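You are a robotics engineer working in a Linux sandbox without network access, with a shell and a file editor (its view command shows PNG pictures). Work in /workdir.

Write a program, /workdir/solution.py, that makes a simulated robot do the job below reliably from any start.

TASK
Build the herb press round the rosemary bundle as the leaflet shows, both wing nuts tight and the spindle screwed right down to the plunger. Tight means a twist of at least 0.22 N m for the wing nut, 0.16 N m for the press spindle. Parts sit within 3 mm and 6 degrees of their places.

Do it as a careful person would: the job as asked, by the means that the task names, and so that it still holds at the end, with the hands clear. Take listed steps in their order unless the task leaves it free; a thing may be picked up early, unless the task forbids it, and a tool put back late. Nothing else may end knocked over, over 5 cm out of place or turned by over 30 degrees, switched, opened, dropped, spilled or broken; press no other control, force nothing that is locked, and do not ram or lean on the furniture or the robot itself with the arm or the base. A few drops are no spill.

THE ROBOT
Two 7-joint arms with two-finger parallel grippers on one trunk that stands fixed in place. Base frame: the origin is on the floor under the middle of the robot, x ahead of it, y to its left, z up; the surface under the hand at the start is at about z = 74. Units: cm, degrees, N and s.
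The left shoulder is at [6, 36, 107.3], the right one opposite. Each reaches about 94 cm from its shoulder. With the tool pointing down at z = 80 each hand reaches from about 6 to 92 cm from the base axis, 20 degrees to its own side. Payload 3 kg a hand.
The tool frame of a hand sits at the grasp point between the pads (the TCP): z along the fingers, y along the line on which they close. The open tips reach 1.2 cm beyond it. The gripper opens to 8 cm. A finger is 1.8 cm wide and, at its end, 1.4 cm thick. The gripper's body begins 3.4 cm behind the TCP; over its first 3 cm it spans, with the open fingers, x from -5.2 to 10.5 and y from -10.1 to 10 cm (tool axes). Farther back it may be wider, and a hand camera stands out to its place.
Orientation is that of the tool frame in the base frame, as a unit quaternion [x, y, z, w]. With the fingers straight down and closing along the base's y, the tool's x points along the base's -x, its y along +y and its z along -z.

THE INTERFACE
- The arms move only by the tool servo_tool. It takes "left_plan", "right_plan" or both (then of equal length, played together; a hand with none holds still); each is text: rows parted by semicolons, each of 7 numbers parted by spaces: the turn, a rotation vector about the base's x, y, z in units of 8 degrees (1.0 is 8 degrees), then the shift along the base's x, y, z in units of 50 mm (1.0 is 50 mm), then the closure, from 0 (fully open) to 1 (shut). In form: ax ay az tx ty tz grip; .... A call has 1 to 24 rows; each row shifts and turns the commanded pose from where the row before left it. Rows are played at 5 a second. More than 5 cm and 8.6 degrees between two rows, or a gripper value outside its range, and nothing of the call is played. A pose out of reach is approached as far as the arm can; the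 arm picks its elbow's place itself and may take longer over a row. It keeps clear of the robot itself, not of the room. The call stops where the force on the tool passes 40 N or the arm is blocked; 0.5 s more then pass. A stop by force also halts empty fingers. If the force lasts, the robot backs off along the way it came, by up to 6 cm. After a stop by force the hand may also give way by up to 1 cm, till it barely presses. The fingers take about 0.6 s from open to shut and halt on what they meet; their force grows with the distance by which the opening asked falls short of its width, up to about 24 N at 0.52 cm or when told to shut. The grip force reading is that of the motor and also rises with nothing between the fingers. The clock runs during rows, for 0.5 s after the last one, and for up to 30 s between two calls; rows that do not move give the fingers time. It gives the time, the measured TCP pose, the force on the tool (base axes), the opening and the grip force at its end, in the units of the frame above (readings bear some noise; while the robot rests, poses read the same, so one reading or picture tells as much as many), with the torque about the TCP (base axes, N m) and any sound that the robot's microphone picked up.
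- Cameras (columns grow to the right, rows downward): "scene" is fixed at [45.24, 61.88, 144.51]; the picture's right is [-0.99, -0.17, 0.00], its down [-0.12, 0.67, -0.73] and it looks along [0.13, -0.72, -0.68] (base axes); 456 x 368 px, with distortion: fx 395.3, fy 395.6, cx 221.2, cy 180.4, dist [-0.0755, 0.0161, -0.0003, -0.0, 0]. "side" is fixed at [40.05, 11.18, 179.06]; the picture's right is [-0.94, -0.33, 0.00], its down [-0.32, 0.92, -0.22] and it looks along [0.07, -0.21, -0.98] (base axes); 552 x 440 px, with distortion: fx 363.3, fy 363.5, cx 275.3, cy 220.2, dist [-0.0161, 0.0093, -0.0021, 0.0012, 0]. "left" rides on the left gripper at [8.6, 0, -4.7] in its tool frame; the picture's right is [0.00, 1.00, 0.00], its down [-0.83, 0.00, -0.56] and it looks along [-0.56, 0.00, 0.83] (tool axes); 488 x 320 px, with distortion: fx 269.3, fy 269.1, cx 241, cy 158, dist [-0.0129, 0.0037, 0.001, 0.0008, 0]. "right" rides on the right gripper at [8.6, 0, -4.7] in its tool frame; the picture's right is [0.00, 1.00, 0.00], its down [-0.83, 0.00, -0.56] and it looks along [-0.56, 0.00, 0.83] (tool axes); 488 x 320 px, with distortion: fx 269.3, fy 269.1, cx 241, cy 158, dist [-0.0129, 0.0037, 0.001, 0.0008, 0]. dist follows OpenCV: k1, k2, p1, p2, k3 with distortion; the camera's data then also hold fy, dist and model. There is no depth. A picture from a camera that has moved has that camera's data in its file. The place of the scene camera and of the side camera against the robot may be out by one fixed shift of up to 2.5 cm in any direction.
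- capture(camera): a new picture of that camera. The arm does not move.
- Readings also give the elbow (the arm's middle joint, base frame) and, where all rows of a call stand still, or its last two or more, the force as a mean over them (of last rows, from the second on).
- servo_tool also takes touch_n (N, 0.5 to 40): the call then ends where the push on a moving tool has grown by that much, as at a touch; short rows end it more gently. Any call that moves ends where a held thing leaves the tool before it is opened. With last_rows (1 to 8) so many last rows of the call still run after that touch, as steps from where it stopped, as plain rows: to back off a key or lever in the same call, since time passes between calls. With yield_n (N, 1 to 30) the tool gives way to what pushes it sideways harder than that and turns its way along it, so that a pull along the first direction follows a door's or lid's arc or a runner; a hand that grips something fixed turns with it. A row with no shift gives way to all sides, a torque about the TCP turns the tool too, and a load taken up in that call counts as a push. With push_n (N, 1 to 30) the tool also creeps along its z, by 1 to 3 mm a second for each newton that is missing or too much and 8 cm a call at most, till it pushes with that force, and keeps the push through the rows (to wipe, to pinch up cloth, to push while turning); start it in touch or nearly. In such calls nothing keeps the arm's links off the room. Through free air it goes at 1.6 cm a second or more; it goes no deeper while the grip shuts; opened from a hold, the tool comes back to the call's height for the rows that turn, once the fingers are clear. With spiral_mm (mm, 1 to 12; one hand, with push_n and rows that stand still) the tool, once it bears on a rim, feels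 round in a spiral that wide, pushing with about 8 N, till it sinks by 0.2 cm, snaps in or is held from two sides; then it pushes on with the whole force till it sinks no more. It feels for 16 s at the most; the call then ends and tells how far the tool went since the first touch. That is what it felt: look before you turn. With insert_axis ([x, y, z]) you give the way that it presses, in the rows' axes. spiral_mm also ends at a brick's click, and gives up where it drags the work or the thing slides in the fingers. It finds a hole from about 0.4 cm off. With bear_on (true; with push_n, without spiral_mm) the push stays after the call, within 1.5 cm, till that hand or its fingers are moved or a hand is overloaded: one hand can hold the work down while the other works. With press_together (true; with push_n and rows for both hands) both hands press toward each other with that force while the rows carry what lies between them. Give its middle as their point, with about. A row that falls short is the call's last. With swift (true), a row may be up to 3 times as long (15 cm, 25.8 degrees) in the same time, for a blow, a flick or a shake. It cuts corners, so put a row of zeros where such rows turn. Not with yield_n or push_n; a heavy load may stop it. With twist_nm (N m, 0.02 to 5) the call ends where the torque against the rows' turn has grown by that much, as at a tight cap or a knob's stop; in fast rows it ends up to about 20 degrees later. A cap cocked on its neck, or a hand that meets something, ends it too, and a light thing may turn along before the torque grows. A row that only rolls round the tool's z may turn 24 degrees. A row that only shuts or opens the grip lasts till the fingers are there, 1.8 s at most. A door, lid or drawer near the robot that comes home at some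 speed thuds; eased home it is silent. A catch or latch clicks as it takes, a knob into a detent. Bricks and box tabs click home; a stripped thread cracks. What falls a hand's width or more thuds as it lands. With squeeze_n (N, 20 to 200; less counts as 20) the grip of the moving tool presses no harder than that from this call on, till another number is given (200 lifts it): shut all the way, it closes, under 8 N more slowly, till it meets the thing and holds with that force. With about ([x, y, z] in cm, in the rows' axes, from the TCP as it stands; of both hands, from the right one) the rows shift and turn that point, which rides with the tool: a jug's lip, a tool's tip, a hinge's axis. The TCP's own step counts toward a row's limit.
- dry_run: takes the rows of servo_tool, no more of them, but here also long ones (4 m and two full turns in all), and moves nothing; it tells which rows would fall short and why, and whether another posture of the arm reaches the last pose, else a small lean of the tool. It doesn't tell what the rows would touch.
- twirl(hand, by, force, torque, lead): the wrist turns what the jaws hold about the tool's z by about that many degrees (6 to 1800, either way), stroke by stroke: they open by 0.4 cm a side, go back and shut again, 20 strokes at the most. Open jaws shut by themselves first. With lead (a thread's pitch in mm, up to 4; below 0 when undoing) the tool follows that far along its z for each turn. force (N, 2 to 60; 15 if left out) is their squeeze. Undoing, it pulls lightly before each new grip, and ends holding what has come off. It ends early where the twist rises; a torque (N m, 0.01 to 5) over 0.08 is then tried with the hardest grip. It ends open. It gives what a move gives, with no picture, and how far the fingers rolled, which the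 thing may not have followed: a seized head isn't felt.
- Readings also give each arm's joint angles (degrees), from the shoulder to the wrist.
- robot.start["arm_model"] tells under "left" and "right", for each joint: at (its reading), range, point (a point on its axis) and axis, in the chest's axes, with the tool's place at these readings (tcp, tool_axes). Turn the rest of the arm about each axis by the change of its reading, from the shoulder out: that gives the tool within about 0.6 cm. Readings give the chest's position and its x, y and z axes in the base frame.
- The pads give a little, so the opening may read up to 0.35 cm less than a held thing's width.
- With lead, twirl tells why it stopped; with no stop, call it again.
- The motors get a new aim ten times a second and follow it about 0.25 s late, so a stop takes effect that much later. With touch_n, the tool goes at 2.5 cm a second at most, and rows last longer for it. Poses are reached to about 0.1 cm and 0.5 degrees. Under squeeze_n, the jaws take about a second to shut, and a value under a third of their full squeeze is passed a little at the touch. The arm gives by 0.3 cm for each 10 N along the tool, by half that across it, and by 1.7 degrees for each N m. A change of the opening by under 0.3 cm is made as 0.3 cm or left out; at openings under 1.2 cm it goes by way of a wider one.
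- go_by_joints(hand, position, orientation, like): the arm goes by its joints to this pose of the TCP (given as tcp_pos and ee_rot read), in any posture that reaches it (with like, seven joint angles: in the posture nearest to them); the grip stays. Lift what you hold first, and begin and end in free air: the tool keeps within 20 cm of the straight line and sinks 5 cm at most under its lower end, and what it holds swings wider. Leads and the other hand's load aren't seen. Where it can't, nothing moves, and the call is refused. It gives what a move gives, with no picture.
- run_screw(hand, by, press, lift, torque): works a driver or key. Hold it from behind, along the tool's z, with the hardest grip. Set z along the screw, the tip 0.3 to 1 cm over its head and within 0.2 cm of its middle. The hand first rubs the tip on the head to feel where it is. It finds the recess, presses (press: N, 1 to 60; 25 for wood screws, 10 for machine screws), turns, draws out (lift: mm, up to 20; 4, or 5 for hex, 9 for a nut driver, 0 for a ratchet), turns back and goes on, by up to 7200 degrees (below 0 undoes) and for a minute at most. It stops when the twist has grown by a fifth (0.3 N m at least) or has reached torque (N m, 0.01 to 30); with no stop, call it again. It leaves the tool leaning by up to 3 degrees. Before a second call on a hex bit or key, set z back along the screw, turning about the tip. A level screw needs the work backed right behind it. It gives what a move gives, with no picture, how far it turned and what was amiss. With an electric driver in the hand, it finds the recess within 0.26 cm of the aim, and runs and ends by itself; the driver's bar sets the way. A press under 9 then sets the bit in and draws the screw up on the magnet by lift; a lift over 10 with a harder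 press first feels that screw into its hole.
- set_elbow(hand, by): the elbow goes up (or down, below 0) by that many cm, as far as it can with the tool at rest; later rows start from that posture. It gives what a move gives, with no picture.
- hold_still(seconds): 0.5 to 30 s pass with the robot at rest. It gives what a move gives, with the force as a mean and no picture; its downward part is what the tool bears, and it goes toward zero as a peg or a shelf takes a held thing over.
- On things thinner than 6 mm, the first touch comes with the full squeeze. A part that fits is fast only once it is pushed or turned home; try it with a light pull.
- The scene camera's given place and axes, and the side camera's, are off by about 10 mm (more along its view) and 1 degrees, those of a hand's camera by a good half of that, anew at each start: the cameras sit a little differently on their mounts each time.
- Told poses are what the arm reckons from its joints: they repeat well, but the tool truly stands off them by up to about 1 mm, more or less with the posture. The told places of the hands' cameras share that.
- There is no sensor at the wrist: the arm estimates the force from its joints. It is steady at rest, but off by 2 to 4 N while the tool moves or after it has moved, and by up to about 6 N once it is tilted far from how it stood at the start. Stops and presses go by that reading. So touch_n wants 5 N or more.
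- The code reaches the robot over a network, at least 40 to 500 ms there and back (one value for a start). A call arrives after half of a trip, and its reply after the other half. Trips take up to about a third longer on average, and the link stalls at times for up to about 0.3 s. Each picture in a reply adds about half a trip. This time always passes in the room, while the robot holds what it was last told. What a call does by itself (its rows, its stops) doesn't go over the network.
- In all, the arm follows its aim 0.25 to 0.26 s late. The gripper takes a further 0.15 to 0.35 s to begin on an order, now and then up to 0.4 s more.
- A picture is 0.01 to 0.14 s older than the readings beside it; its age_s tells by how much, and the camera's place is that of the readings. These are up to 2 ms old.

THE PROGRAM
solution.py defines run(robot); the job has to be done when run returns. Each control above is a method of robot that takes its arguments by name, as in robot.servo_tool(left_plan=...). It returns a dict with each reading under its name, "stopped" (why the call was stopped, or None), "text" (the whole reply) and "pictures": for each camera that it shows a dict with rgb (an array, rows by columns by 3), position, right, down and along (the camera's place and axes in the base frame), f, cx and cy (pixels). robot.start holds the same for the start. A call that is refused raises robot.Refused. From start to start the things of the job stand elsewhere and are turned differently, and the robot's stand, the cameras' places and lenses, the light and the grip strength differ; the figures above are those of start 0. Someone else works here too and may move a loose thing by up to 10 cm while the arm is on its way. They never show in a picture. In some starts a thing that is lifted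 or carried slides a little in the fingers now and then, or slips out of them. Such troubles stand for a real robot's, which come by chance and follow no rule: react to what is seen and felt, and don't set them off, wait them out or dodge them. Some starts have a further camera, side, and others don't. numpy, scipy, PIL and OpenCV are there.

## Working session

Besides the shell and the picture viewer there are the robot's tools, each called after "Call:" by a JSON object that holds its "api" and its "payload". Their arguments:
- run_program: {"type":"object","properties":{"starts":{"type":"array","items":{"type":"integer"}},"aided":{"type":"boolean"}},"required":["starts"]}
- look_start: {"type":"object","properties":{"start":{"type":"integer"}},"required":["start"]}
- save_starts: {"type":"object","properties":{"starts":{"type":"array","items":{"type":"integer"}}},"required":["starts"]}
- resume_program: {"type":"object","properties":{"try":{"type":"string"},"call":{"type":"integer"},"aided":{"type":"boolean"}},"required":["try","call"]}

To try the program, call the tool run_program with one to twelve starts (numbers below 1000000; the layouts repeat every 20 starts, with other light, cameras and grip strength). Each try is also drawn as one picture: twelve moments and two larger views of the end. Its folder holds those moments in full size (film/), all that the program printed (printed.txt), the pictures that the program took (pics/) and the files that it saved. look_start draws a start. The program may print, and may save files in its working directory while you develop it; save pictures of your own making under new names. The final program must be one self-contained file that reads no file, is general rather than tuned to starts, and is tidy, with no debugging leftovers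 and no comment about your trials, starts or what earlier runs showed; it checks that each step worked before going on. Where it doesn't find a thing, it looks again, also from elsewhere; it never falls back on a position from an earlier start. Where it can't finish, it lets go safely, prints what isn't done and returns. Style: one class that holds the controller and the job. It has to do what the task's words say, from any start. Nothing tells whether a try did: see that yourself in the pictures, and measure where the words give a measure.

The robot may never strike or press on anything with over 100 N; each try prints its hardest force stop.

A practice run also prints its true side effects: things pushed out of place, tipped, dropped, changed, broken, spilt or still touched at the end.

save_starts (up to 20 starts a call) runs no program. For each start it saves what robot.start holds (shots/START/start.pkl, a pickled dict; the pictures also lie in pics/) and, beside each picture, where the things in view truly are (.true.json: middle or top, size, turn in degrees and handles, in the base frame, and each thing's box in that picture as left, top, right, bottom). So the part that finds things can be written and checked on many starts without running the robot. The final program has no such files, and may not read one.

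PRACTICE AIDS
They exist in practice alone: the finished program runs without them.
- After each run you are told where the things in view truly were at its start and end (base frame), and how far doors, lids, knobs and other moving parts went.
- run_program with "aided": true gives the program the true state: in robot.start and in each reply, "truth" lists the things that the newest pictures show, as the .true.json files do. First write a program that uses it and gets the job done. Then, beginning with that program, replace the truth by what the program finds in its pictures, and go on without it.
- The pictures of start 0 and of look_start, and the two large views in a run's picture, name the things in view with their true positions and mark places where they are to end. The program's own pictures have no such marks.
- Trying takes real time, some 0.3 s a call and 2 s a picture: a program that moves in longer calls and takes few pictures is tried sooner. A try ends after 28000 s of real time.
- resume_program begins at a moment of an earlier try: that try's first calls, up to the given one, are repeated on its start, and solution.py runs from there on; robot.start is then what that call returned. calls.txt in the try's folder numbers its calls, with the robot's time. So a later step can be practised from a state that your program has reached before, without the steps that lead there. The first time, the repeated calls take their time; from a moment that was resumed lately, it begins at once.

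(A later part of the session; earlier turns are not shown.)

```bash
cd /workdir; ls; wc -l src/*.py solution.py
```

```text
an.py
build.py
dev
dump.py
dv.py
e1.py
ed.py
fk.py
lab.py
lab2.py
lg.py
lq.sh
mosaic.py
pics
runs
shots
show.py
solution.py
src
src_021b
src_022
src_025
start0
t1.py
t10.py
t11.py
t12.py
t13.py
t14.py
t15.py
t16.py
t17.py
t18.py
t19.py
t2.py
t20.py
t21.py
t22.py
t23.py
t24.py
t25.py
t26.py
t27.py
t28.py
t29.py
t3.py
t30.py
t31.py
t32.py
t33.py
t34.py
t35.py
t36.py
t37.py
t38.py
t39.py
t4.py
t40.py
t41.py
t42.py
t43.py
t44.py
t45.py
t46.py
t47.py
t48.py
t5.py
t50.py
t51.py
t52.py
t53.py
t54.py
t55.py
t56.py
t57.py
t58.py
t59.py
t6.py
t60.py
t61.py
t62.py
t63.py
t7.py
t8.py
t9.py
t9b.py
t_ba.py
t_cal.py
t_dim.py
v
    95 src/10_head.py
   107 src/20_shapes.py
    48 src/25_parts.py
   257 src/30_vision.py
   230 src/35_search.py
   193 src/38_plan.py
   808 src/40_press.py
  1845 solution.py
  3583 total
```

```bash
cd /workdir; cat src/38_plan.py
```

```text
SIDE = {"left": 1, "right": -1}
SHOULDER = {hand: np.array([6, 36 * side, 107.3]) for hand, side in SIDE.items()}
REACH, ROLL = 71.5, 140
TIP_ROUNDING = 0.3
HAND_BOXES = np.array([[(-2.1, -10.2, -10.3), (2.1, 10.2, -3.4)], [(-5.2, -1.8, -8.3), (-2.1, 1.8, -4.5)],
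                       [(2.1, -1.6, -10.3), (11, 1.6, -4.5)], [(-3, -6, -10.3), (3, 6, -7)],
                       [(-4.4, -4.4, -16), (4.4, 4.4, -10.3)], [(-3.6, -9, -16), (3.6, 9, -10.3)], [(-6, -6, -27), (6, 6, -16)]])
ARM_BOXES = np.array([[(-5, -4.6, -4.6), (12.5, 4.6, 4.6)], [(-4, -4, -28), (11, 4, -4.6)]])
BOX_CORNERS = grid((0, 0, 0), (1, 1, 1), 1)


def wrist_roll(hand, tool):
    """About how far the last joint stands from the middle of its range, and the yaw that belongs to this reading."""
    lean, yaw = swing_twist(tool)
    azimuth = bearing(tool[:3, 3] - SHOULDER[hand])
    middle = azimuth - 45 * SIDE[hand] - 0.7 * lean @ heading(azimuth)
    return wrap(yaw - middle), middle + wrap(yaw - middle)


def outward(hand, tool):
    """The level line from the shoulder to the tool."""
    return (tool[:3, 3] - SHOULDER[hand]) * [1, 1, 0]


def wrist_pose(hand, tool):
    """About where the wrist is while the elbow is up, with z along the forearm and x to the side on which that bulges."""
    forearm, axis = unit(unit(outward(hand, tool)) - 0.7 * Z), tool[:3, 2]
    ahead = unit(forearm - axis * (forearm @ axis))
    return frame(tool[:3, 3] - 20.7 * axis - 8.8 * ahead, forearm, SIDE[hand] * np.cross(axis, ahead))


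def stretch(hand, tool):
    return np.linalg.norm(wrist_pose(hand, tool)[:3, 3] - SHOULDER[hand])


def leg(hand, start, goal, step=4.5, turn=8.0, count=1):
    """The poses from a start to a goal, in even steps, that keep the wrist's roll within its range."""
    ends = np.array([[*tool[:3, 3], *swing_twist(tool)[0], wrist_roll(hand, tool)[1]] for tool in (start, goal)])
    change = ends[1] - ends[0]
    count = max(count, np.linalg.norm(change[:3]) / step, (np.linalg.norm(change[3:6]) + abs(change[6])) / turn)
    return [pose(v[:3], v[3:6]) @ hand_down((0, 0, 0), v[6]) for v in np.linspace(*ends, int(np.ceil(count)) + 1)[1:]]


def route(hand, stops, *steps):
    return [tool for start, goal in zip(stops, stops[1:]) for tool in leg(hand, start, goal, *steps)]


def plan_text(poses, closures):
    """The rows that lead from each pose to the next, with one closure for all or one for each."""
    rows = [[*turn_between(a, b) / 8, *(b[:3, 3] - a[:3, 3]) / 5, closure]
            for a, b, closure in zip(poses, poses[1:], np.broadcast_to(closures, len(poses) - 1))]
    return ";".join(" ".join(f"{value:.5f}" for value in row) for row in rows)


def camera_pose(eye, target, right=None):
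    """The tool's pose with its camera at a point and looking at another."""
    along = unit(np.subtract(target, eye))
    return frame(eye, along, np.cross(Z, along) if right is None else right) @ inverse(CAMERA)


def way_out(tool):
    """The direction in which fingers slide off what they held: upward, or backward if the tool lies flat."""
    across = tool[:3, 1]
    return unit(Z - across * across[2]) if tool[2, 2] < -0.5 else unit(0.1 * Z - tool[:3, 2])


def gaps(boxes, at, scene):
    """How near boxes at a pose come to each thing of a scene, and last to the ground."""
    corners = apply(at, (boxes[:, :1] + BOX_CORNERS * (boxes[:, 1:] - boxes[:, :1])).reshape(-1, 3))
    near = ((scene.points > corners.min(axis=0) - 3) & (scene.points < corners.max(axis=0) + 3)).all(axis=1)
    beyond = np.abs(apply(inverse(at), scene.points[near])[:, None] - boxes.mean(axis=1)) - (boxes[:, 1] - boxes[:, 0]) / 2
    out = np.full(scene.owners[-1] + 1, 3.0)
    np.minimum.at(out, scene.owners[near], np.linalg.norm(np.maximum(beyond, 0), axis=2).min(axis=1))
    return np.append(out, (corners[:, 2] - ground(corners, scene.floors)).min())


def pose_cost(hand, tool, opening, scene):
    """How awkward a pose is for a hand, and the way out of it; infinite where it is out of reach or touches."""
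    ends, line = (tool, shifted(tool, 7 * way_out(tool))), outward(hand, tool)
    roll, reach = wrist_roll(hand, tool)[0], max(stretch(hand, end) for end in ends)
    forward = swing_twist(tool)[0] @ np.cross(unit(line), Z)
    if abs(roll) > ROLL or reach > REACH or tool[2, 2] > 0.1 or forward > max(np.linalg.norm(line) - 35, 25):
        return np.inf
    arm = min(gaps(ARM_BOXES, wrist_pose(hand, end), scene).min() for end in ends)
    if arm < 1:
        return np.inf
    cost = 0.5 * (roll / ROLL) ** 4 + np.interp(reach, (66, 68, 70, REACH), (0, 0.1, 0.4, 4)) + max(forward - 15, 0) / 15 + 3 - arm
    cost += 10 * sum(np.linalg.norm((snag - tool)[:3, 3]) < 10 and angle_between(snag[:3, 2], tool[:3, 2]) < 15
                     for snag in scene.snags)
    for boxes, least, ample in ((HAND_BOXES, 0.4, 2.5), (finger_boxes(opening), 0.02, 0.9)):
        gap = gaps(boxes, tool, scene)
        if gap.min() > least:
            shifts = [out * way_out(tool) + up * Z for out, up in ((1.2, 0), (2.5, 0), (5, 0), (7, 2.5), (7, 7), (7, 11))]
            gap = np.min([gap] + [gaps(boxes, shifted(tool, shift), scene) for shift in shifts], axis=0)
        if gap.min() <= least:
            return np.inf
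        cost += (ample * np.maximum(1 - gap[:-1] / ample, 0) ** 2 + 4 * np.maximum(least + 0.33 - gap[:-1], 0)).sum()
    return cost


def grips(at, opening, widths, leans, yaws=range(0, 360, 15), cost=0.0, nudge=np.eye(4), low=False, rough=False):
    """Ways to take a part: the tool at a point of it, leaning about the line of closing, at any of the yaws about its axis.

    A low grip is made slowly, with the fingertips at the ground; after a rough one the part is put down and taken anew.
    """
    return [Record(tool=pose(at, Y * lean) @ hand_down((0, 0, 0)) @ nudge, opening=opening, widths=widths, yaws=yaws,
                   lean=lean, cost=cost + abs(lean) / 50, low=low, rough=rough) for lean in leans]


def flips(part):
    """The turns that leave a part as it is: a lying one with two like ends may be raised by either."""
    alike = part.kind in ("tube", "bundle", "sleeve") and part.pose[2, 2] < 0.7
    return [turned(np.eye(4), X * angle, part.middle) for angle in BOTH_WAYS[:1 + alike]]


def grip_frame(part):
    """The part's pose; if it lies, it is rolled about its axis till its y axis is level."""
    axis = part.pose[:3, 2]
    return part.pose if axis[2] > 0.7 else frame(part.pose[:3, 3], axis, Z)


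def grip_pose(part, grip, yaw, floors):
    """The tool's pose for a grip; for a low grip the fingertips are brought down to what the part lies on."""
    tool = grip_frame(part) @ pose(turn=Z * yaw) @ grip.tool
    if grip.low:
        tips = apply(tool, [(x, y * (grip.opening / 2 + 1.42), 1.2) for x in (-0.9, 0.9) for y in (-1, 1)])
        lowest, level = apply(part.pose, part.cloud)[:, 2].min(), ground(tips, floors)
        level = level if lowest < TABLE + 2 else lowest + 0.1
        tool = shifted(tool, Z * min(0.03 - (tips[:, 2] - level).min(), 1.1))
    return tool


BOTH_WAYS = (0, 180)
SLIGHT = (0, 12, -12, 24, -24)
STEEP = (40, -40, 55, -55, 70, -70, 90, -90)
RAISING_GRIPS = {"nut": grips((0, 0, 1.2), 5.6, (1.3, 4.2), (70,), (0,), low=True)[0],
                 "sleeve": grips((0, 0, 8), 4.6, (1.5, 2.1), (90,), (0,), low=True)[0],
                 "spindle": grips((0, 0, 4.6), 3.6, (0.7, 1.25), (75,), (0,), nudge=pose(-Z * 0.5))[0]}
GRIPS = {
    "base": [grip for flip in BOTH_WAYS for grip in
             grips((0, 5.5, 2.87), 2.0, (0.4, 1.0), SLIGHT, [*range(-30, 31, 15), *range(150, 211, 15)], nudge=pose(turn=Z * flip))],
    "pan": [grip for flip in BOTH_WAYS for grip in grips((0, 4.95, 2.2), 2.6, (0.12, 0.8), SLIGHT, nudge=pose(turn=Z * flip))],
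    "disc": grips((0, 0, 2.2), 7.8, (5.5, 6.2), SLIGHT[:3]) + grips((0, 0, 2.6), 7.8, (5.5, 6.2), SLIGHT[1:], cost=0.3),
    "tube": grips((0, 0, 4.6), 7.6, (4.5, 5.2), SLIGHT + STEEP),
    "bundle": grips((0, 0, 3.9), 6.8, (3.5, 4.3), SLIGHT + STEEP),
    "plunger": grips((0, 0, 2.6), 4.8, (1.4, 2.0), SLIGHT) + grips((0, 0, 2.7), 4.0, (1.4, 2.0), STEEP),
    "sleeve": grips((0, 0, 9.2), 4.6, (1.5, 2.1), SLIGHT)
    + [grip for height in (8, 9.5, 6.5) for opening in (4.6, 3.0) for grip in
       grips((0, 0, height), opening, (1.5, 2.1), (70, -70, 90, -90), (0, 180, 30, -30, 150, 210),
             abs(height - 8) / 3 + (4.6 - opening) / 3, low=True)],
    "crossbar": grips((0, 0, 1.4), 6.0, (2.9, 3.4), SLIGHT[:3], BOTH_WAYS)
    + grips((0, 0, 1.8), 4.4, (2.9, 3.4), SLIGHT[:3], BOTH_WAYS, cost=1)
    + [grip for roll in (15, -15, 30, -30) for grip in
       grips((0, 0, 1.0), 5.0, (1.2, 3.8), SLIGHT[:3], BOTH_WAYS, 2 + abs(roll) / 30, pose(turn=X * roll), low=True, rough=True)],
    "nut": grips((0, 0, 1.55), 4.0, (1.3, 1.85), (0,), BOTH_WAYS)
    + grips((0, 0, 1.3), 5.0, (0.2, 4.2), SLIGHT, range(0, 360, 30), 2.5, low=True, rough=True)
    + [RAISING_GRIPS["nut"]] + grips((0, 0, 1.4), 5.6, (1.3, 4.2), (90, -90, 106, -106, 123, -123), BOTH_WAYS, low=True)
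    + [grip for skew in (0, -20, 20, -45, 45, -70, 70, -90, 90) for aside in (0, -0.5, 0.5) for grip in
       grips((0, 0, 1.2), 5.2 - abs(skew) / 75, (0.2, 4.2), (90, -90, 123, -123), BOTH_WAYS, 2 + (skew / 25) ** 2 + abs(aside),
             pose(X * aside, Z * skew), low=True, rough=True)],
    "spindle": grips((0, 0, 7.6), 6.6, (3.7, 4.7), (0,), range(0, 360, 60))
    + [grip for height in (4.6, 3.6, 2.6) for opening in (3.6, 2.2) for back in (0, 0.5) for side in (1, -1) for grip in
       grips((0, 0, height), opening, (0.7, 1.25), (75 * side, 90 * side), (90 - 90 * side,),
             (4.6 - height) / 4 + (3.6 - opening) / 5 + back, pose(-Z * back), rough=side < 0)]
    + grips((0, 0, 7.4), 6.0, (3.7, 4.7), (90, -90, 75, -75), BOTH_WAYS, 2, pose(-Z * 0.3), rough=True)
    + [grip for skew in (-90, 90) for grip in
       grips((0, 0, 7.4), 3.0, (1.2, 2.0), (90, -90), BOTH_WAYS, 2, pose(-Z * 1.9, Z * skew), rough=True)]
    + grips((0, 0, 1.0), 2.4, (0.7, 1.25), (75, -75), BOTH_WAYS, 3, low=True, rough=True),
}


def place(mate, at, entry=0.0, drop=0.0, opening=None, yaws=range(0, 360, 15), snug=True, stance=np.eye(4), thread=None):
    """A place on another part. The first touch may come `entry` above it, and the part is let go `drop` above it."""
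    return Record(mate=mate, offset=pose(at), entry=entry, drop=drop, opening=opening, yaws=yaws, snug=snug, stance=stance,
                  thread=thread)


def goal_pose(target, yaw=0.0, above=0.0):
    return target.mate.pose @ target.offset @ pose(Z * above, Z * yaw) @ target.stance


NUT_THREAD = Record(pitch=0.14, depth=0.8, flats=180, opening=5.2, torque=0.22)
SPINDLE_THREAD = Record(pitch=0.5, depth=2.5, flats=60, opening=5.8, torque=0.16)
ORDER = ("pan", "disc", "tube", "bundle", "plunger", "sleeve", "sleeve", "crossbar", "nut", "nut", "spindle")
TAPS = 0.15 * np.array([0 * X, X, -X, Y, -Y])
PARKED = {hand: hand_down([45, 48 * side, 104]) for hand, side in SIDE.items()}
WORK_AREA = ((38, -62), (92, 58))
SURVEY = [((44, 26, 112), (64, 28), None), ((58, 50, 108), (66, 28), None), ((72, 44, 113), (74, 36), -Y),
          ((76, 22, 113), (74, 16), -Y), ((66, 22, 104), (68, -2), None), ((44, 16, 108), (64, 0), None),
          ((56, 8, 108), (70, 30), None)]
SURVEY_ORDER = {"left": (0, 1, 2, 3, 4, 5, 6), "right": (6, 5, 4, 1, 2, 3, 0)}
```

```bash
cd /workdir; sed -n 1,420p src/40_press.py
```

```text
class HerbPress:
    """Finds the parts with the hand cameras and builds the press with both arms."""

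    def __init__(self, robot):
        self.robot, self.now = robot, robot.start
        self.aim = {hand: self.measured(hand) for hand in HANDS}
        self.closure = {hand: 0.0 for hand in HANDS}
        self.bias, self.mounts, self.white = {}, {}, {}
        self.parts, self.load, self.working = [], None, None
        self.setbacks, self.snags, self.undone = Counter(), [], list(ORDER)

    # Moving

    def call(self, control, **arguments):
        reply = getattr(self.robot, control)(**arguments)
        self.now = {**self.now, **reply}
        return reply

    def measured(self, hand):
        return pose(self.now[f"{hand}_tcp_pos"], Rotation.from_quat(self.now[f"{hand}_ee_rot"]).as_matrix())

    def width(self, hand):
        return self.now[f"{hand}_gripper_width"]

    def snagged(self):
        """Tells whether the arm has met something in the last call."""
        return "leant on" in self.now["text"] or "was blocked" in self.now["text"]

    def play(self, paths, **options):
        """Leads each hand along its poses; tells whether all got to their ends."""
        paths = {hand: [self.aim[hand], *path] for hand, path in paths.items()}
        arrived = True
        for first in range(0, max(map(len, paths.values())) - 1, 24):
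            plans = {f"{hand}_plan": plan_text(path[first:first + 25], self.closure[hand]) for hand, path in paths.items()}
            if self.call("servo_tool", **plans, **options)["stopped"] or self.snagged():
                arrived = False
                break
        if self.snagged():
            self.snags += [path[-1] for path in paths.values()]
        if self.parts and (self.snagged() or "passed its limit" in self.now["text"]):
            self.part("base").score = 0
        for hand, path in paths.items():
            seen = self.measured(hand)
            arrived = arrived and np.linalg.norm(seen[:3, 3] - path[-1][:3, 3]) < 0.5
            arrived = arrived and np.linalg.norm(turn_between(seen, path[-1])) < 3
            self.aim[hand] = path[-1] if arrived else seen
        return arrived

    def move(self, hand, goal, step=4.5, **options):
        return self.play({hand: leg(hand, self.aim[hand], goal, step)}, **options)

    def back_off(self, hand, by=7.0, **options):
        start = self.aim[hand]
        near, far = (shifted(start, out * way_out(start)) for out in (min(by, 3), by))
        return self.play({hand: leg(hand, start, near, 1.0) + leg(hand, near, far, 2.5)}, **options)

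    def set_jaws(self, hand, *openings, **options):
        """Leads the fingers through the openings, one after the other."""
        closures = 1 - np.array(openings) / 8
        self.closure[hand] = closures[-1]
        self.call("servo_tool", **{f"{hand}_plan": plan_text([self.aim[hand]] * (len(closures) + 1), closures)}, **options)

    def room(self, hand, tool, scene):
        """How far the hand at a pose, with its forearm and its load, stays from everything."""
        shapes = [(np.vstack([HAND_BOXES, finger_boxes(8 * (1 - self.closure[hand]))]), tool), (ARM_BOXES, wrist_pose(hand, tool))]
        if self.load and self.load.hand == hand:
            shapes.append((self.load.part.boxes, tool @ self.load.held))
        return min(gaps(boxes, at, scene).min() for boxes, at in shapes)

    def lift_elbow(self, hand):
        """Brings an elbow that has swung aside back up, so that the forearm comes from above."""
        aside = np.cross(unit(outward(hand, self.aim[hand])), self.now[f"{hand}_elbow"] - SHOULDER[hand])[2]
        if abs(aside) > 10 and leaning(self.aim[hand]) < 30:
            with suppress(self.robot.Refused):
                self.call("set_elbow", hand=hand, by=15)

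    def travel(self, hand, goal):
        """Goes up, across and down to a pose, no higher than it takes to clear everything.

        A flat pose is reached by way of an upright one, so that the wrist bends the way that keeps it high.
        """
        self.lift_elbow(hand)
        start, scene = self.aim[hand], self.scene()
        bends = leaning(goal) > 45 and angle_between(start[:3, 2], goal[:3, 2]) > 12
        lowest = max(start[2, 3], goal[2, 3], 88 * bends)
        for height in np.arange(lowest, max(lowest, 108) + 1, 2.0):
            stops = [shifted(tool, Z * (height - tool[2, 3])) for tool in (start, goal)]
            if bends:
                stops.insert(1, hand_down(stops[0][:3, 3], np.mean([wrist_roll(hand, stop)[1] for stop in stops])))
            if all(self.room(hand, tool, scene) > 2.4 for tool in route(hand, stops, 2.5, 12)):
                break
        path = leg(hand, start, stops[0], 3) + route(hand, stops)
        if bends:
            if not self.play({hand: path}) or self.now[f"{hand}_joint angles"][5] < 10:
                self.snags.append(goal)
                return False
            path = []
        path += leg(hand, stops[-1], goal, 2.5)
        return self.play({hand: path}) or (not self.now["stopped"] and not self.snagged() and self.move(hand, goal))

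    def take_turn(self, hand):
        """Lets one hand work while the other waits at its side of the table."""
        for other in HANDS:
            if other != hand and self.working in (other, None):
                self.travel(other, PARKED[other])
        self.working = hand

    def in_reach(self, hand, *tools):
        """Asks the robot whether the hand can go through the poses."""
        self.take_turn(hand)
        path = [self.aim[hand]]
        for tool in tools:
            path += leg(hand, path[-1], tool, 25, 50)
        reply = self.robot.dry_run(**{f"{hand}_plan": plan_text(path[:25], self.closure[hand])})
        return "fall short" not in reply["text"]

    # Seeing

    def part(self, kind):
        return next(part for part in self.parts if part.kind == kind)

    def others(self, *parts):
        return [other for other in self.parts if all(other is not part for part in parts)]

    def loose(self):
        return [part for part in self.others(self.load and self.load.part) if part.kind in ORDER and not part.mate]

    def floors(self):
        return [part for part in self.parts if part.kind in FLOORS]

    def scene(self, *left_out):
        """Points on all that a hand may not touch."""
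        parts = self.others(*left_out, self.load and self.load.part)
        clouds = [apply(part.pose, part.cloud) for part in parts]
        return Record(points=np.vstack(clouds), owners=np.repeat(np.arange(len(clouds)), [len(cloud) for cloud in clouds]),
                      floors=[part for part in parts if part.kind in FLOORS], snags=self.snags)

    def snap(self, hand):
        return make_view(self.call("capture", camera=hand)["pictures"][hand], hand, self.width(hand))

    def correct(self, view):
        view.tool = shifted(view.tool, -self.bias[view.hand])
        view.eye = view.tool @ self.mounts[view.hand]
        describe(view, self.white[view.hand])
        return view

    def look(self, hand):
        """A picture from where the hand stands. The right board is followed in it, and a part that has gone is missed."""
        view = self.correct(self.snap(hand))
        self.aim[hand] = view.tool
        if self.load and self.load.hand == hand:
            self.load.part.pose = view.tool @ self.load.held
        board = self.part("right board")
        trial = changed(board)
        if fit_pose(trial, [view], (0.08, 0.08, 1e-3, 1e-3, 1e-3, 0.3), self.others(board)) > 0.35:
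            board.pose = trial.pose
        for part in self.loose():
            others, points = self.others(part), apply(part.pose, part.cloud[thinned(len(part.cloud), 60)])
            near = np.linalg.norm(centre(part) - view.eye[:3, 3]) < 45
            if part.score > FAIR and near and in_sight(view, points, others).mean() > 0.6:
                part.score *= rate(changed(part), [view], (0.3, 0.3, 0.2, 3, 3, 5), others, reaches=(3, 2, 1)) > MISSING
        return view

    def survey(self, take):
        """Pictures of the whole work area from many sides, by both hands at once."""
        self.closure, self.working = dict.fromkeys(HANDS, 0.0), None
        for hand in HANDS:
            self.move(hand, shifted(self.aim[hand], Z * max(100 - self.aim[hand][2, 3], 0)))
        stops = [{hand: hand_down([50, 30 * SIDE[hand], 106]) for hand in HANDS}]
        for numbers in zip(*SURVEY_ORDER.values()):
            stops.append({})
            for hand, (eye, target, right) in zip(HANDS, (SURVEY[k] for k in numbers)):
                mirror = np.array([1, SIDE[hand], 1])
                stops[-1][hand] = camera_pose(eye * mirror, [*target, TABLE] * mirror, right)
        views = []
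        for stop in stops:
            count = max(len(leg(hand, self.aim[hand], stop[hand])) for hand in HANDS)
            self.play({hand: leg(hand, self.aim[hand], stop[hand], count=count) for hand in HANDS})
            views += [take(hand) for hand in HANDS]
        return views

    def first_look(self):
        """Calibrates the hand cameras and finds all parts."""
        offsets = {hand: [] for hand in HANDS}

        def take(hand):
            view = self.snap(hand)
            offsets[hand].append(view.tool[:3, 3] - self.measured(hand)[:3, 3])
            return view

        views, clouds = self.survey(take), []
        for hand in HANDS:
            own = [view for view in views if view.hand == hand]
            self.bias[hand] = np.mean(offsets[hand], axis=0)
            self.mounts[hand], cloud = calibrate(own)
            self.white[hand] = table_white(own)
            clouds.append(cloud - self.bias[hand])
        views = [self.correct(view) for view in views]
        areas = {"base": ((46, -24), (88, 24)), "left board": ((44, 4), (86, 50)), "right board": ((44, -54), (86, -8))}
        for kind, area in areas.items():
            self.parts.append(search(kind, views, area, self.parts, tries=3 if kind == "base" else 2)[0])
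        self.part("right board").pose = right_way_round(self.part("right board"), views)
        fit_mounts(self.parts, views, self.mounts)
        self.parts.append(find_leaflet(np.vstack(clouds), centre(self.part("base"))[0] + 14))
        for board, kinds in (("left board", ("pan", "disc", "bundle", "plunger", "tube")),
                             ("right board", ("sleeve", "sleeve", "crossbar", "spindle", "nut", "nut"))):
            middle = centre(self.part(board))[:2]
            for kind in kinds:
                self.parts.append(search(kind, views, (middle - 18, middle + 18), self.parts)[0])
        fit_mounts([part for part in self.parts if part.views and part.score > 0.6], views, self.mounts)
        for part in self.others(self.part("leaflet")):
            self.set_upright(part)
            part.score = min(part.score, SURE - 0.01) if part.kind == "nut" else part.score

    def set_upright(self, part, height=None):
        """Takes a part that stands nearly upright to stand quite so, at a height if that is known, and fits it anew."""
        height = TABLE if part.kind in FLOORS else height
        if angle_between(part.pose[:3, 2], Z) < 4.5:
            foot = centre(part) - Z * part.middle[2]
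            foot[2] = foot[2] if height is None else height
            part.pose = shifted(frame(foot, Z, part.pose[:3, 0]), -part.pose[:3, :2] @ part.middle[:2])
            slack = (0.3, 0.3, 0.3 if height is None else 1e-3, 1e-3, 1e-3, 3)
            fit_pose(part, part.views, slack, self.others(part), reaches=(1.5, 1, 1))

    def look_round(self, point, distance):
        """Pictures of a point from three sides."""
        hand = min(HANDS, key=lambda h: np.linalg.norm(point - SHOULDER[h]) - 12 * (h == self.working))
        self.take_turn(hand)
        self.closure[hand] = 0.0
        azimuth, scene, views = bearing(point - SHOULDER[hand]), self.scene(), []
        for side in (-60, 0, 60):
            options = []
            for further, rise, aside in grid((0, 0, 0), (2, 2, 2), 1).astype(int):
                slope, way = np.radians((52, 40, 64)[rise]), heading(azimuth + side + (0, -20, 20)[aside])
                tool = camera_pose(point + (distance + 6 * further) * (Z * np.sin(slope) - way * np.cos(slope)), point)
                options.append((pose_cost(hand, tool, 8, scene) + further + 0.2 * (rise + aside), tool))
            cost, tool = min(options, key=lambda option: option[0])
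            if np.isfinite(cost) and self.travel(hand, tool):
                views.append(self.look(hand))
        return views

    def look_closer(self, part, others):
        """A copy of the part at the pose that suits close pictures of its place best."""
        middle = centre(part)
        views = self.look_round(middle, 14 + 2.2 * part.radius)
        self.follow_press(views)
        points = self.scene(part).points
        top = points[np.linalg.norm(points[:, :2] - middle[:2], axis=1) < 2.5, 2].max(initial=ground(middle[None], self.floors())[0])
        span, step = (2.4, 0.6) if part.radius > 2.6 else (1.5, 0.5)
        spots = grid([*(middle[:2] - span), TABLE], [*(middle[:2] + span), min(top, middle[2] + 2) + 0.5], step)
        choices = [(turn, np.vstack([middle, spots - Z * ((part.cloud - part.middle) @ turn[2]).min()]))
                   for turn in [part.pose[:3, :3], *STANCES[part.kind].all]]
        best = best_fit(part, choices, views, others, count=4 if part.radius > 2.6 else 12)
        return changed(best, views=views, score=best.score * (1 if len(views) > 1 else 0.6))

    def find(self, part):
        """Looks for a part from close by, then in the surroundings, then on the whole table; tells whether it is found."""
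        others, middle = self.others(part), np.array([*centre(part)[:2], TABLE + 2])
        best = self.look_closer(part, others)
        for wide in (False, True, True):
            if best.score > FAIR:
                break
            views = self.survey(self.look) if wide else self.look_round(middle, 36)
            area = WORK_AREA if wide else (middle[:2] - 14, middle[:2] + 14)
            for guess in search(part.kind, views, area, others)[:4]:
                if best.score <= FAIR and guess.score > 0.3:
                    best = max(best, self.look_closer(guess, others), key=lambda trial: trial.score)
        if best.score > LIKELY:
            part.pose, part.views, part.score = best.pose, best.views, 1.0
            self.set_upright(part)
        return best.score > LIKELY

    def clear_doubts(self):
        """Finds the press and the loose parts anew where their places are in doubt."""
        base = self.part("base")
        if base.score < FAIR:
            self.follow_press(self.look_round(base.pose[:3, 3] + 4 * Z, 30))
        for part in [base, *self.loose()]:
            if part.score < FAIR and not self.find(part):
                part.score = FAIR

    def confirm(self, part, view, least=LIKELY):
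        """Fits a part to a new view and its earlier ones; tells whether the new view shows it.

        One view can't tell height from distance, so a part that was put in its place keeps its height and its tilt.
        """
        free = bool(part.views) and not part.mate
        slack = (0.3, 0.3, 0.2, 3, 3, 5) if free else (0.15, 0.15, 1e-3, 1e-3, 1e-3, 5)
        trial, others = changed(part, views=[view] + part.views[:3]), self.others(part)
        fit_pose(trial, trial.views, slack, others)
        if rate(changed(trial), [view], np.multiply(slack, 0.2), others, reaches=(1.5, 1)) < least:
            return False
        part.pose = trial.pose
        if free:
            part.views = trial.views
            self.set_upright(part)
        return True

    def follow_press(self, views):
        """Follows the base, and with it all that is mounted, in views from near by; if it has gone, it is looked for there."""
        base = self.part("base")
        members = [base] + [part for part in self.parts if part.mate]
        press, others = joined(members), self.others(*members)
        if base.score >= FAIR:
            views = [view for view in views if np.linalg.norm(view.eye[:3, 3] - centre(press)) < 32]
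        if sum(len(visible_edges(view, press, others)[0]) for view in views) < 80:
            return
        share = max(fit_pose(press, views, (0.1, 0.1, 1e-3, 1e-3, 1e-3, 0.6), others) for _ in range(2))
        if base.score < FAIR or share < 0.3:
            spots = centre(press) + grid((-10, -10, 0), (10, 10, 0), 0.5)
            choices = [(turn @ press.pose[:3, :3], spots) for turn in spun(3, 3, rolls=range(-24, 25, 3))]
            press = best_fit(press, choices, views, others, (1, 1, 1e-3, 1e-3, 1e-3, 5))
            base.score = float(press.score > (LIKELY if len(views) > 1 else FAIR))
        if base.score >= FAIR:
            change = press.pose @ inverse(base.pose)
            for part in members:
                if np.linalg.norm(apply(change, centre(part)) - centre(part)) > 0.15:
                    part.views = list(views)
                part.pose = change @ part.pose

    def measure_load(self, view):
        """Finds how the part sits in the fingers, where it may have slid or swung; tells whether it is seen there."""
        part, anyhow = self.load.part, self.load.part.kind in ("nut", "crossbar") and self.load.grip.low
        best = slid(part, view, [0] if anyhow else np.arange(-1, 2.6, 0.25))
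        free = changed(best)
        free.score = fit_pose(free, [view], LOOSE[anyhow], (), view.tool) / FULL_SHARE
        trials = [free] if max(best.score, free.score) > SURE else [free, swung(part, view, anyhow)]
        for trial in trials:
            if best.score < 1 and trial.score > best.score + 0.15 + 0.12 * np.linalg.norm(centre(trial) - centre(best)):
                best = trial
        if best.score > LIKELY and np.linalg.norm(apply(best.pose, part.cloud) - apply(part.pose, part.cloud), axis=1).max() > 0.22:
            part.pose, self.load.held = best.pose, inverse(view.tool) @ best.pose
        return best.score > LIKELY

    # Planning

    def pickups(self, part):
        """The ways to take a part, the best first."""
        scene, ways = self.scene(), []
        for flip, grip in product(flips(part), GRIPS[part.kind]):
            for yaw in grip.yaws:
                tool = grip_pose(changed(part, pose=part.pose @ flip), grip, yaw, scene.floors)
                cost = grip.cost + grip.low * leaning(tool) / 25 + self.setbacks[id(part), id(grip)]
                for hand in HANDS:
                    across = max(-SIDE[hand] * centre(part)[1] - 8, 0) / 4 + 0.3 * (hand != self.working)
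                    ways.append(Record(hand=hand, grip=grip, flip=flip, yaw=yaw, tool=tool,
                                       cost=cost + across + pose_cost(hand, tool, grip.opening, scene)))
        return sorted((way for way in ways if np.isfinite(way.cost)), key=lambda way: way.cost)

    def placements(self, hand, held, opening, target, scene):
        """The ways to bring a part, so held, to a place, the best first."""
        options, turning = [], target.thread is NUT_THREAD
        for yaw in target.yaws:
            tool = goal_pose(target, yaw, target.drop) @ inverse(held)
            roll, unwound = wrist_roll(hand, tool)
            if not turning or (roll > 40 and tool[2, 2] < -0.96):
                cost = pose_cost(hand, tool, target.opening or opening, scene)
                cost += abs(unwound - wrist_roll(hand, self.aim[hand])[1]) / 400
                if np.isfinite(cost) and stretch(hand, shifted(tool, Z * (target.entry + 1.5))) < REACH:
                    options.append(Record(cost=cost, yaw=yaw, tool=tool))
        return sorted(options, key=lambda way: way.cost)

    def plan(self, part, pickups, target):
        """The best pickup from which the part can go on to the place, or None."""
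        scene, onward = self.scene(part), {}
        pickups = [way for way in pickups if not (target and way.grip.rough)]
        for way in pickups:
            key = (way.hand, id(way.grip))
            if key not in onward:
                held = inverse(way.tool) @ part.pose @ way.flip
                onward[key] = self.placements(way.hand, held, way.grip.opening, target, scene) if target else [Record(cost=0)]
        ways = [(way, onward[way.hand, id(way.grip)]) for way in pickups if onward[way.hand, id(way.grip)]]
        for way, ends in sorted(ways, key=lambda pair: pair[0].cost + pair[1][0].cost)[:10]:
            if self.in_reach(way.hand, shifted(way.tool, 7 * way_out(way.tool)), way.tool):
                if not target or any(self.in_reach(way.hand, shifted(end.tool, 5 * Z), end.tool) for end in ends[:3]):
                    return way
        return None

    def stopovers(self, part, target):
        """Places where a part can be put to be taken anew: upright, or lying the right way for being raised."""
        top, axis, like = GRIPS[part.kind][0], part.pose[:3, 2], part.pose
        hands = [hand for hand in HANDS if self.placements(hand, inverse(top.tool), top.opening, target, self.scene(part))]
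        if part.kind == "spindle":
            yield place(self.part("right board"), (8, 3, 3.0), entry=1.3)
        elif part.kind == "nut" and axis[2] < 0.7:
            like = frame((0, 0, 0), axis * [1, 1, 0], part.pose[:3, 0])
            yield from self.ledges(part, hands)
        elif part.kind != "sleeve":
            upright = frame((0, 0, 0), Z, part.pose[:3, 0 if abs(part.pose[2, 0]) < 0.7 else 1])
            yield from self.handy(part, self.clear_spots(part, upright), top, hands or HANDS)
        yield from self.lying_spots(part, like)

    def ledges(self, nut, hands):
        """The best of the raised places on which a flat hand can stand a nut: on the stand, else on the crossbar."""
        held, scene, found = inverse(RAISING_GRIPS["nut"].tool), self.scene(nut), []
        for mate, points, takers, risk in (("right board", product((7.3, 8.7), (2.3, 3.7), [4.3]), ["right"], 0),
                                           ("crossbar", [(-2.6, 0, 1.4), (2.6, 0, 1.4), (0, 0, 1.8)], hands or HANDS, 2)):
            spots = [place(self.part(mate), at, entry=0.3, drop=0.3, opening=5.0, snug=False) for at in points]
            for spot in self.handy(nut, spots, GRIPS["nut"][0], takers):
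                found += [(way.cost + risk, spot) for way in self.placements("right", held, 5.0, spot, scene)[:1]]
        found.sort(key=lambda pair: pair[0])
        return [spot for cost, spot in found if cost < found[0][0] + 1]

    def lying_spots(self, part, like):
        """A few clear spots from which a part that lies like a pose can well be taken to be raised."""
        if part.kind not in RAISING_GRIPS or like[2, 2] > 0.7:
            return []
        return self.handy(part, self.clear_spots(part, like), RAISING_GRIPS[part.kind], ["right"])

    def handy(self, part, spots, grip, hands):
        """The first few of the spots, each with the yaws at which one of the hands can best take the part again by a grip."""
        scene, found = self.scene(part), []
        for spot in spots:
            tools = [grip_pose(changed(part, pose=goal_pose(spot, yaw)), grip, 0, scene.floors) for yaw in range(0, 360, 15)]
            costs = [min(pose_cost(hand, tool, grip.opening, scene) + (abs(wrist_roll(hand, tool)[0]) > 100) for hand in hands)
                     for tool in tools]
            costs = {yaw: min(costs[(yaw + turn) // 15 % 24] for turn in grip.yaws) for yaw in spot.yaws}
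            least = max(min(costs.values()), 0.5)
```

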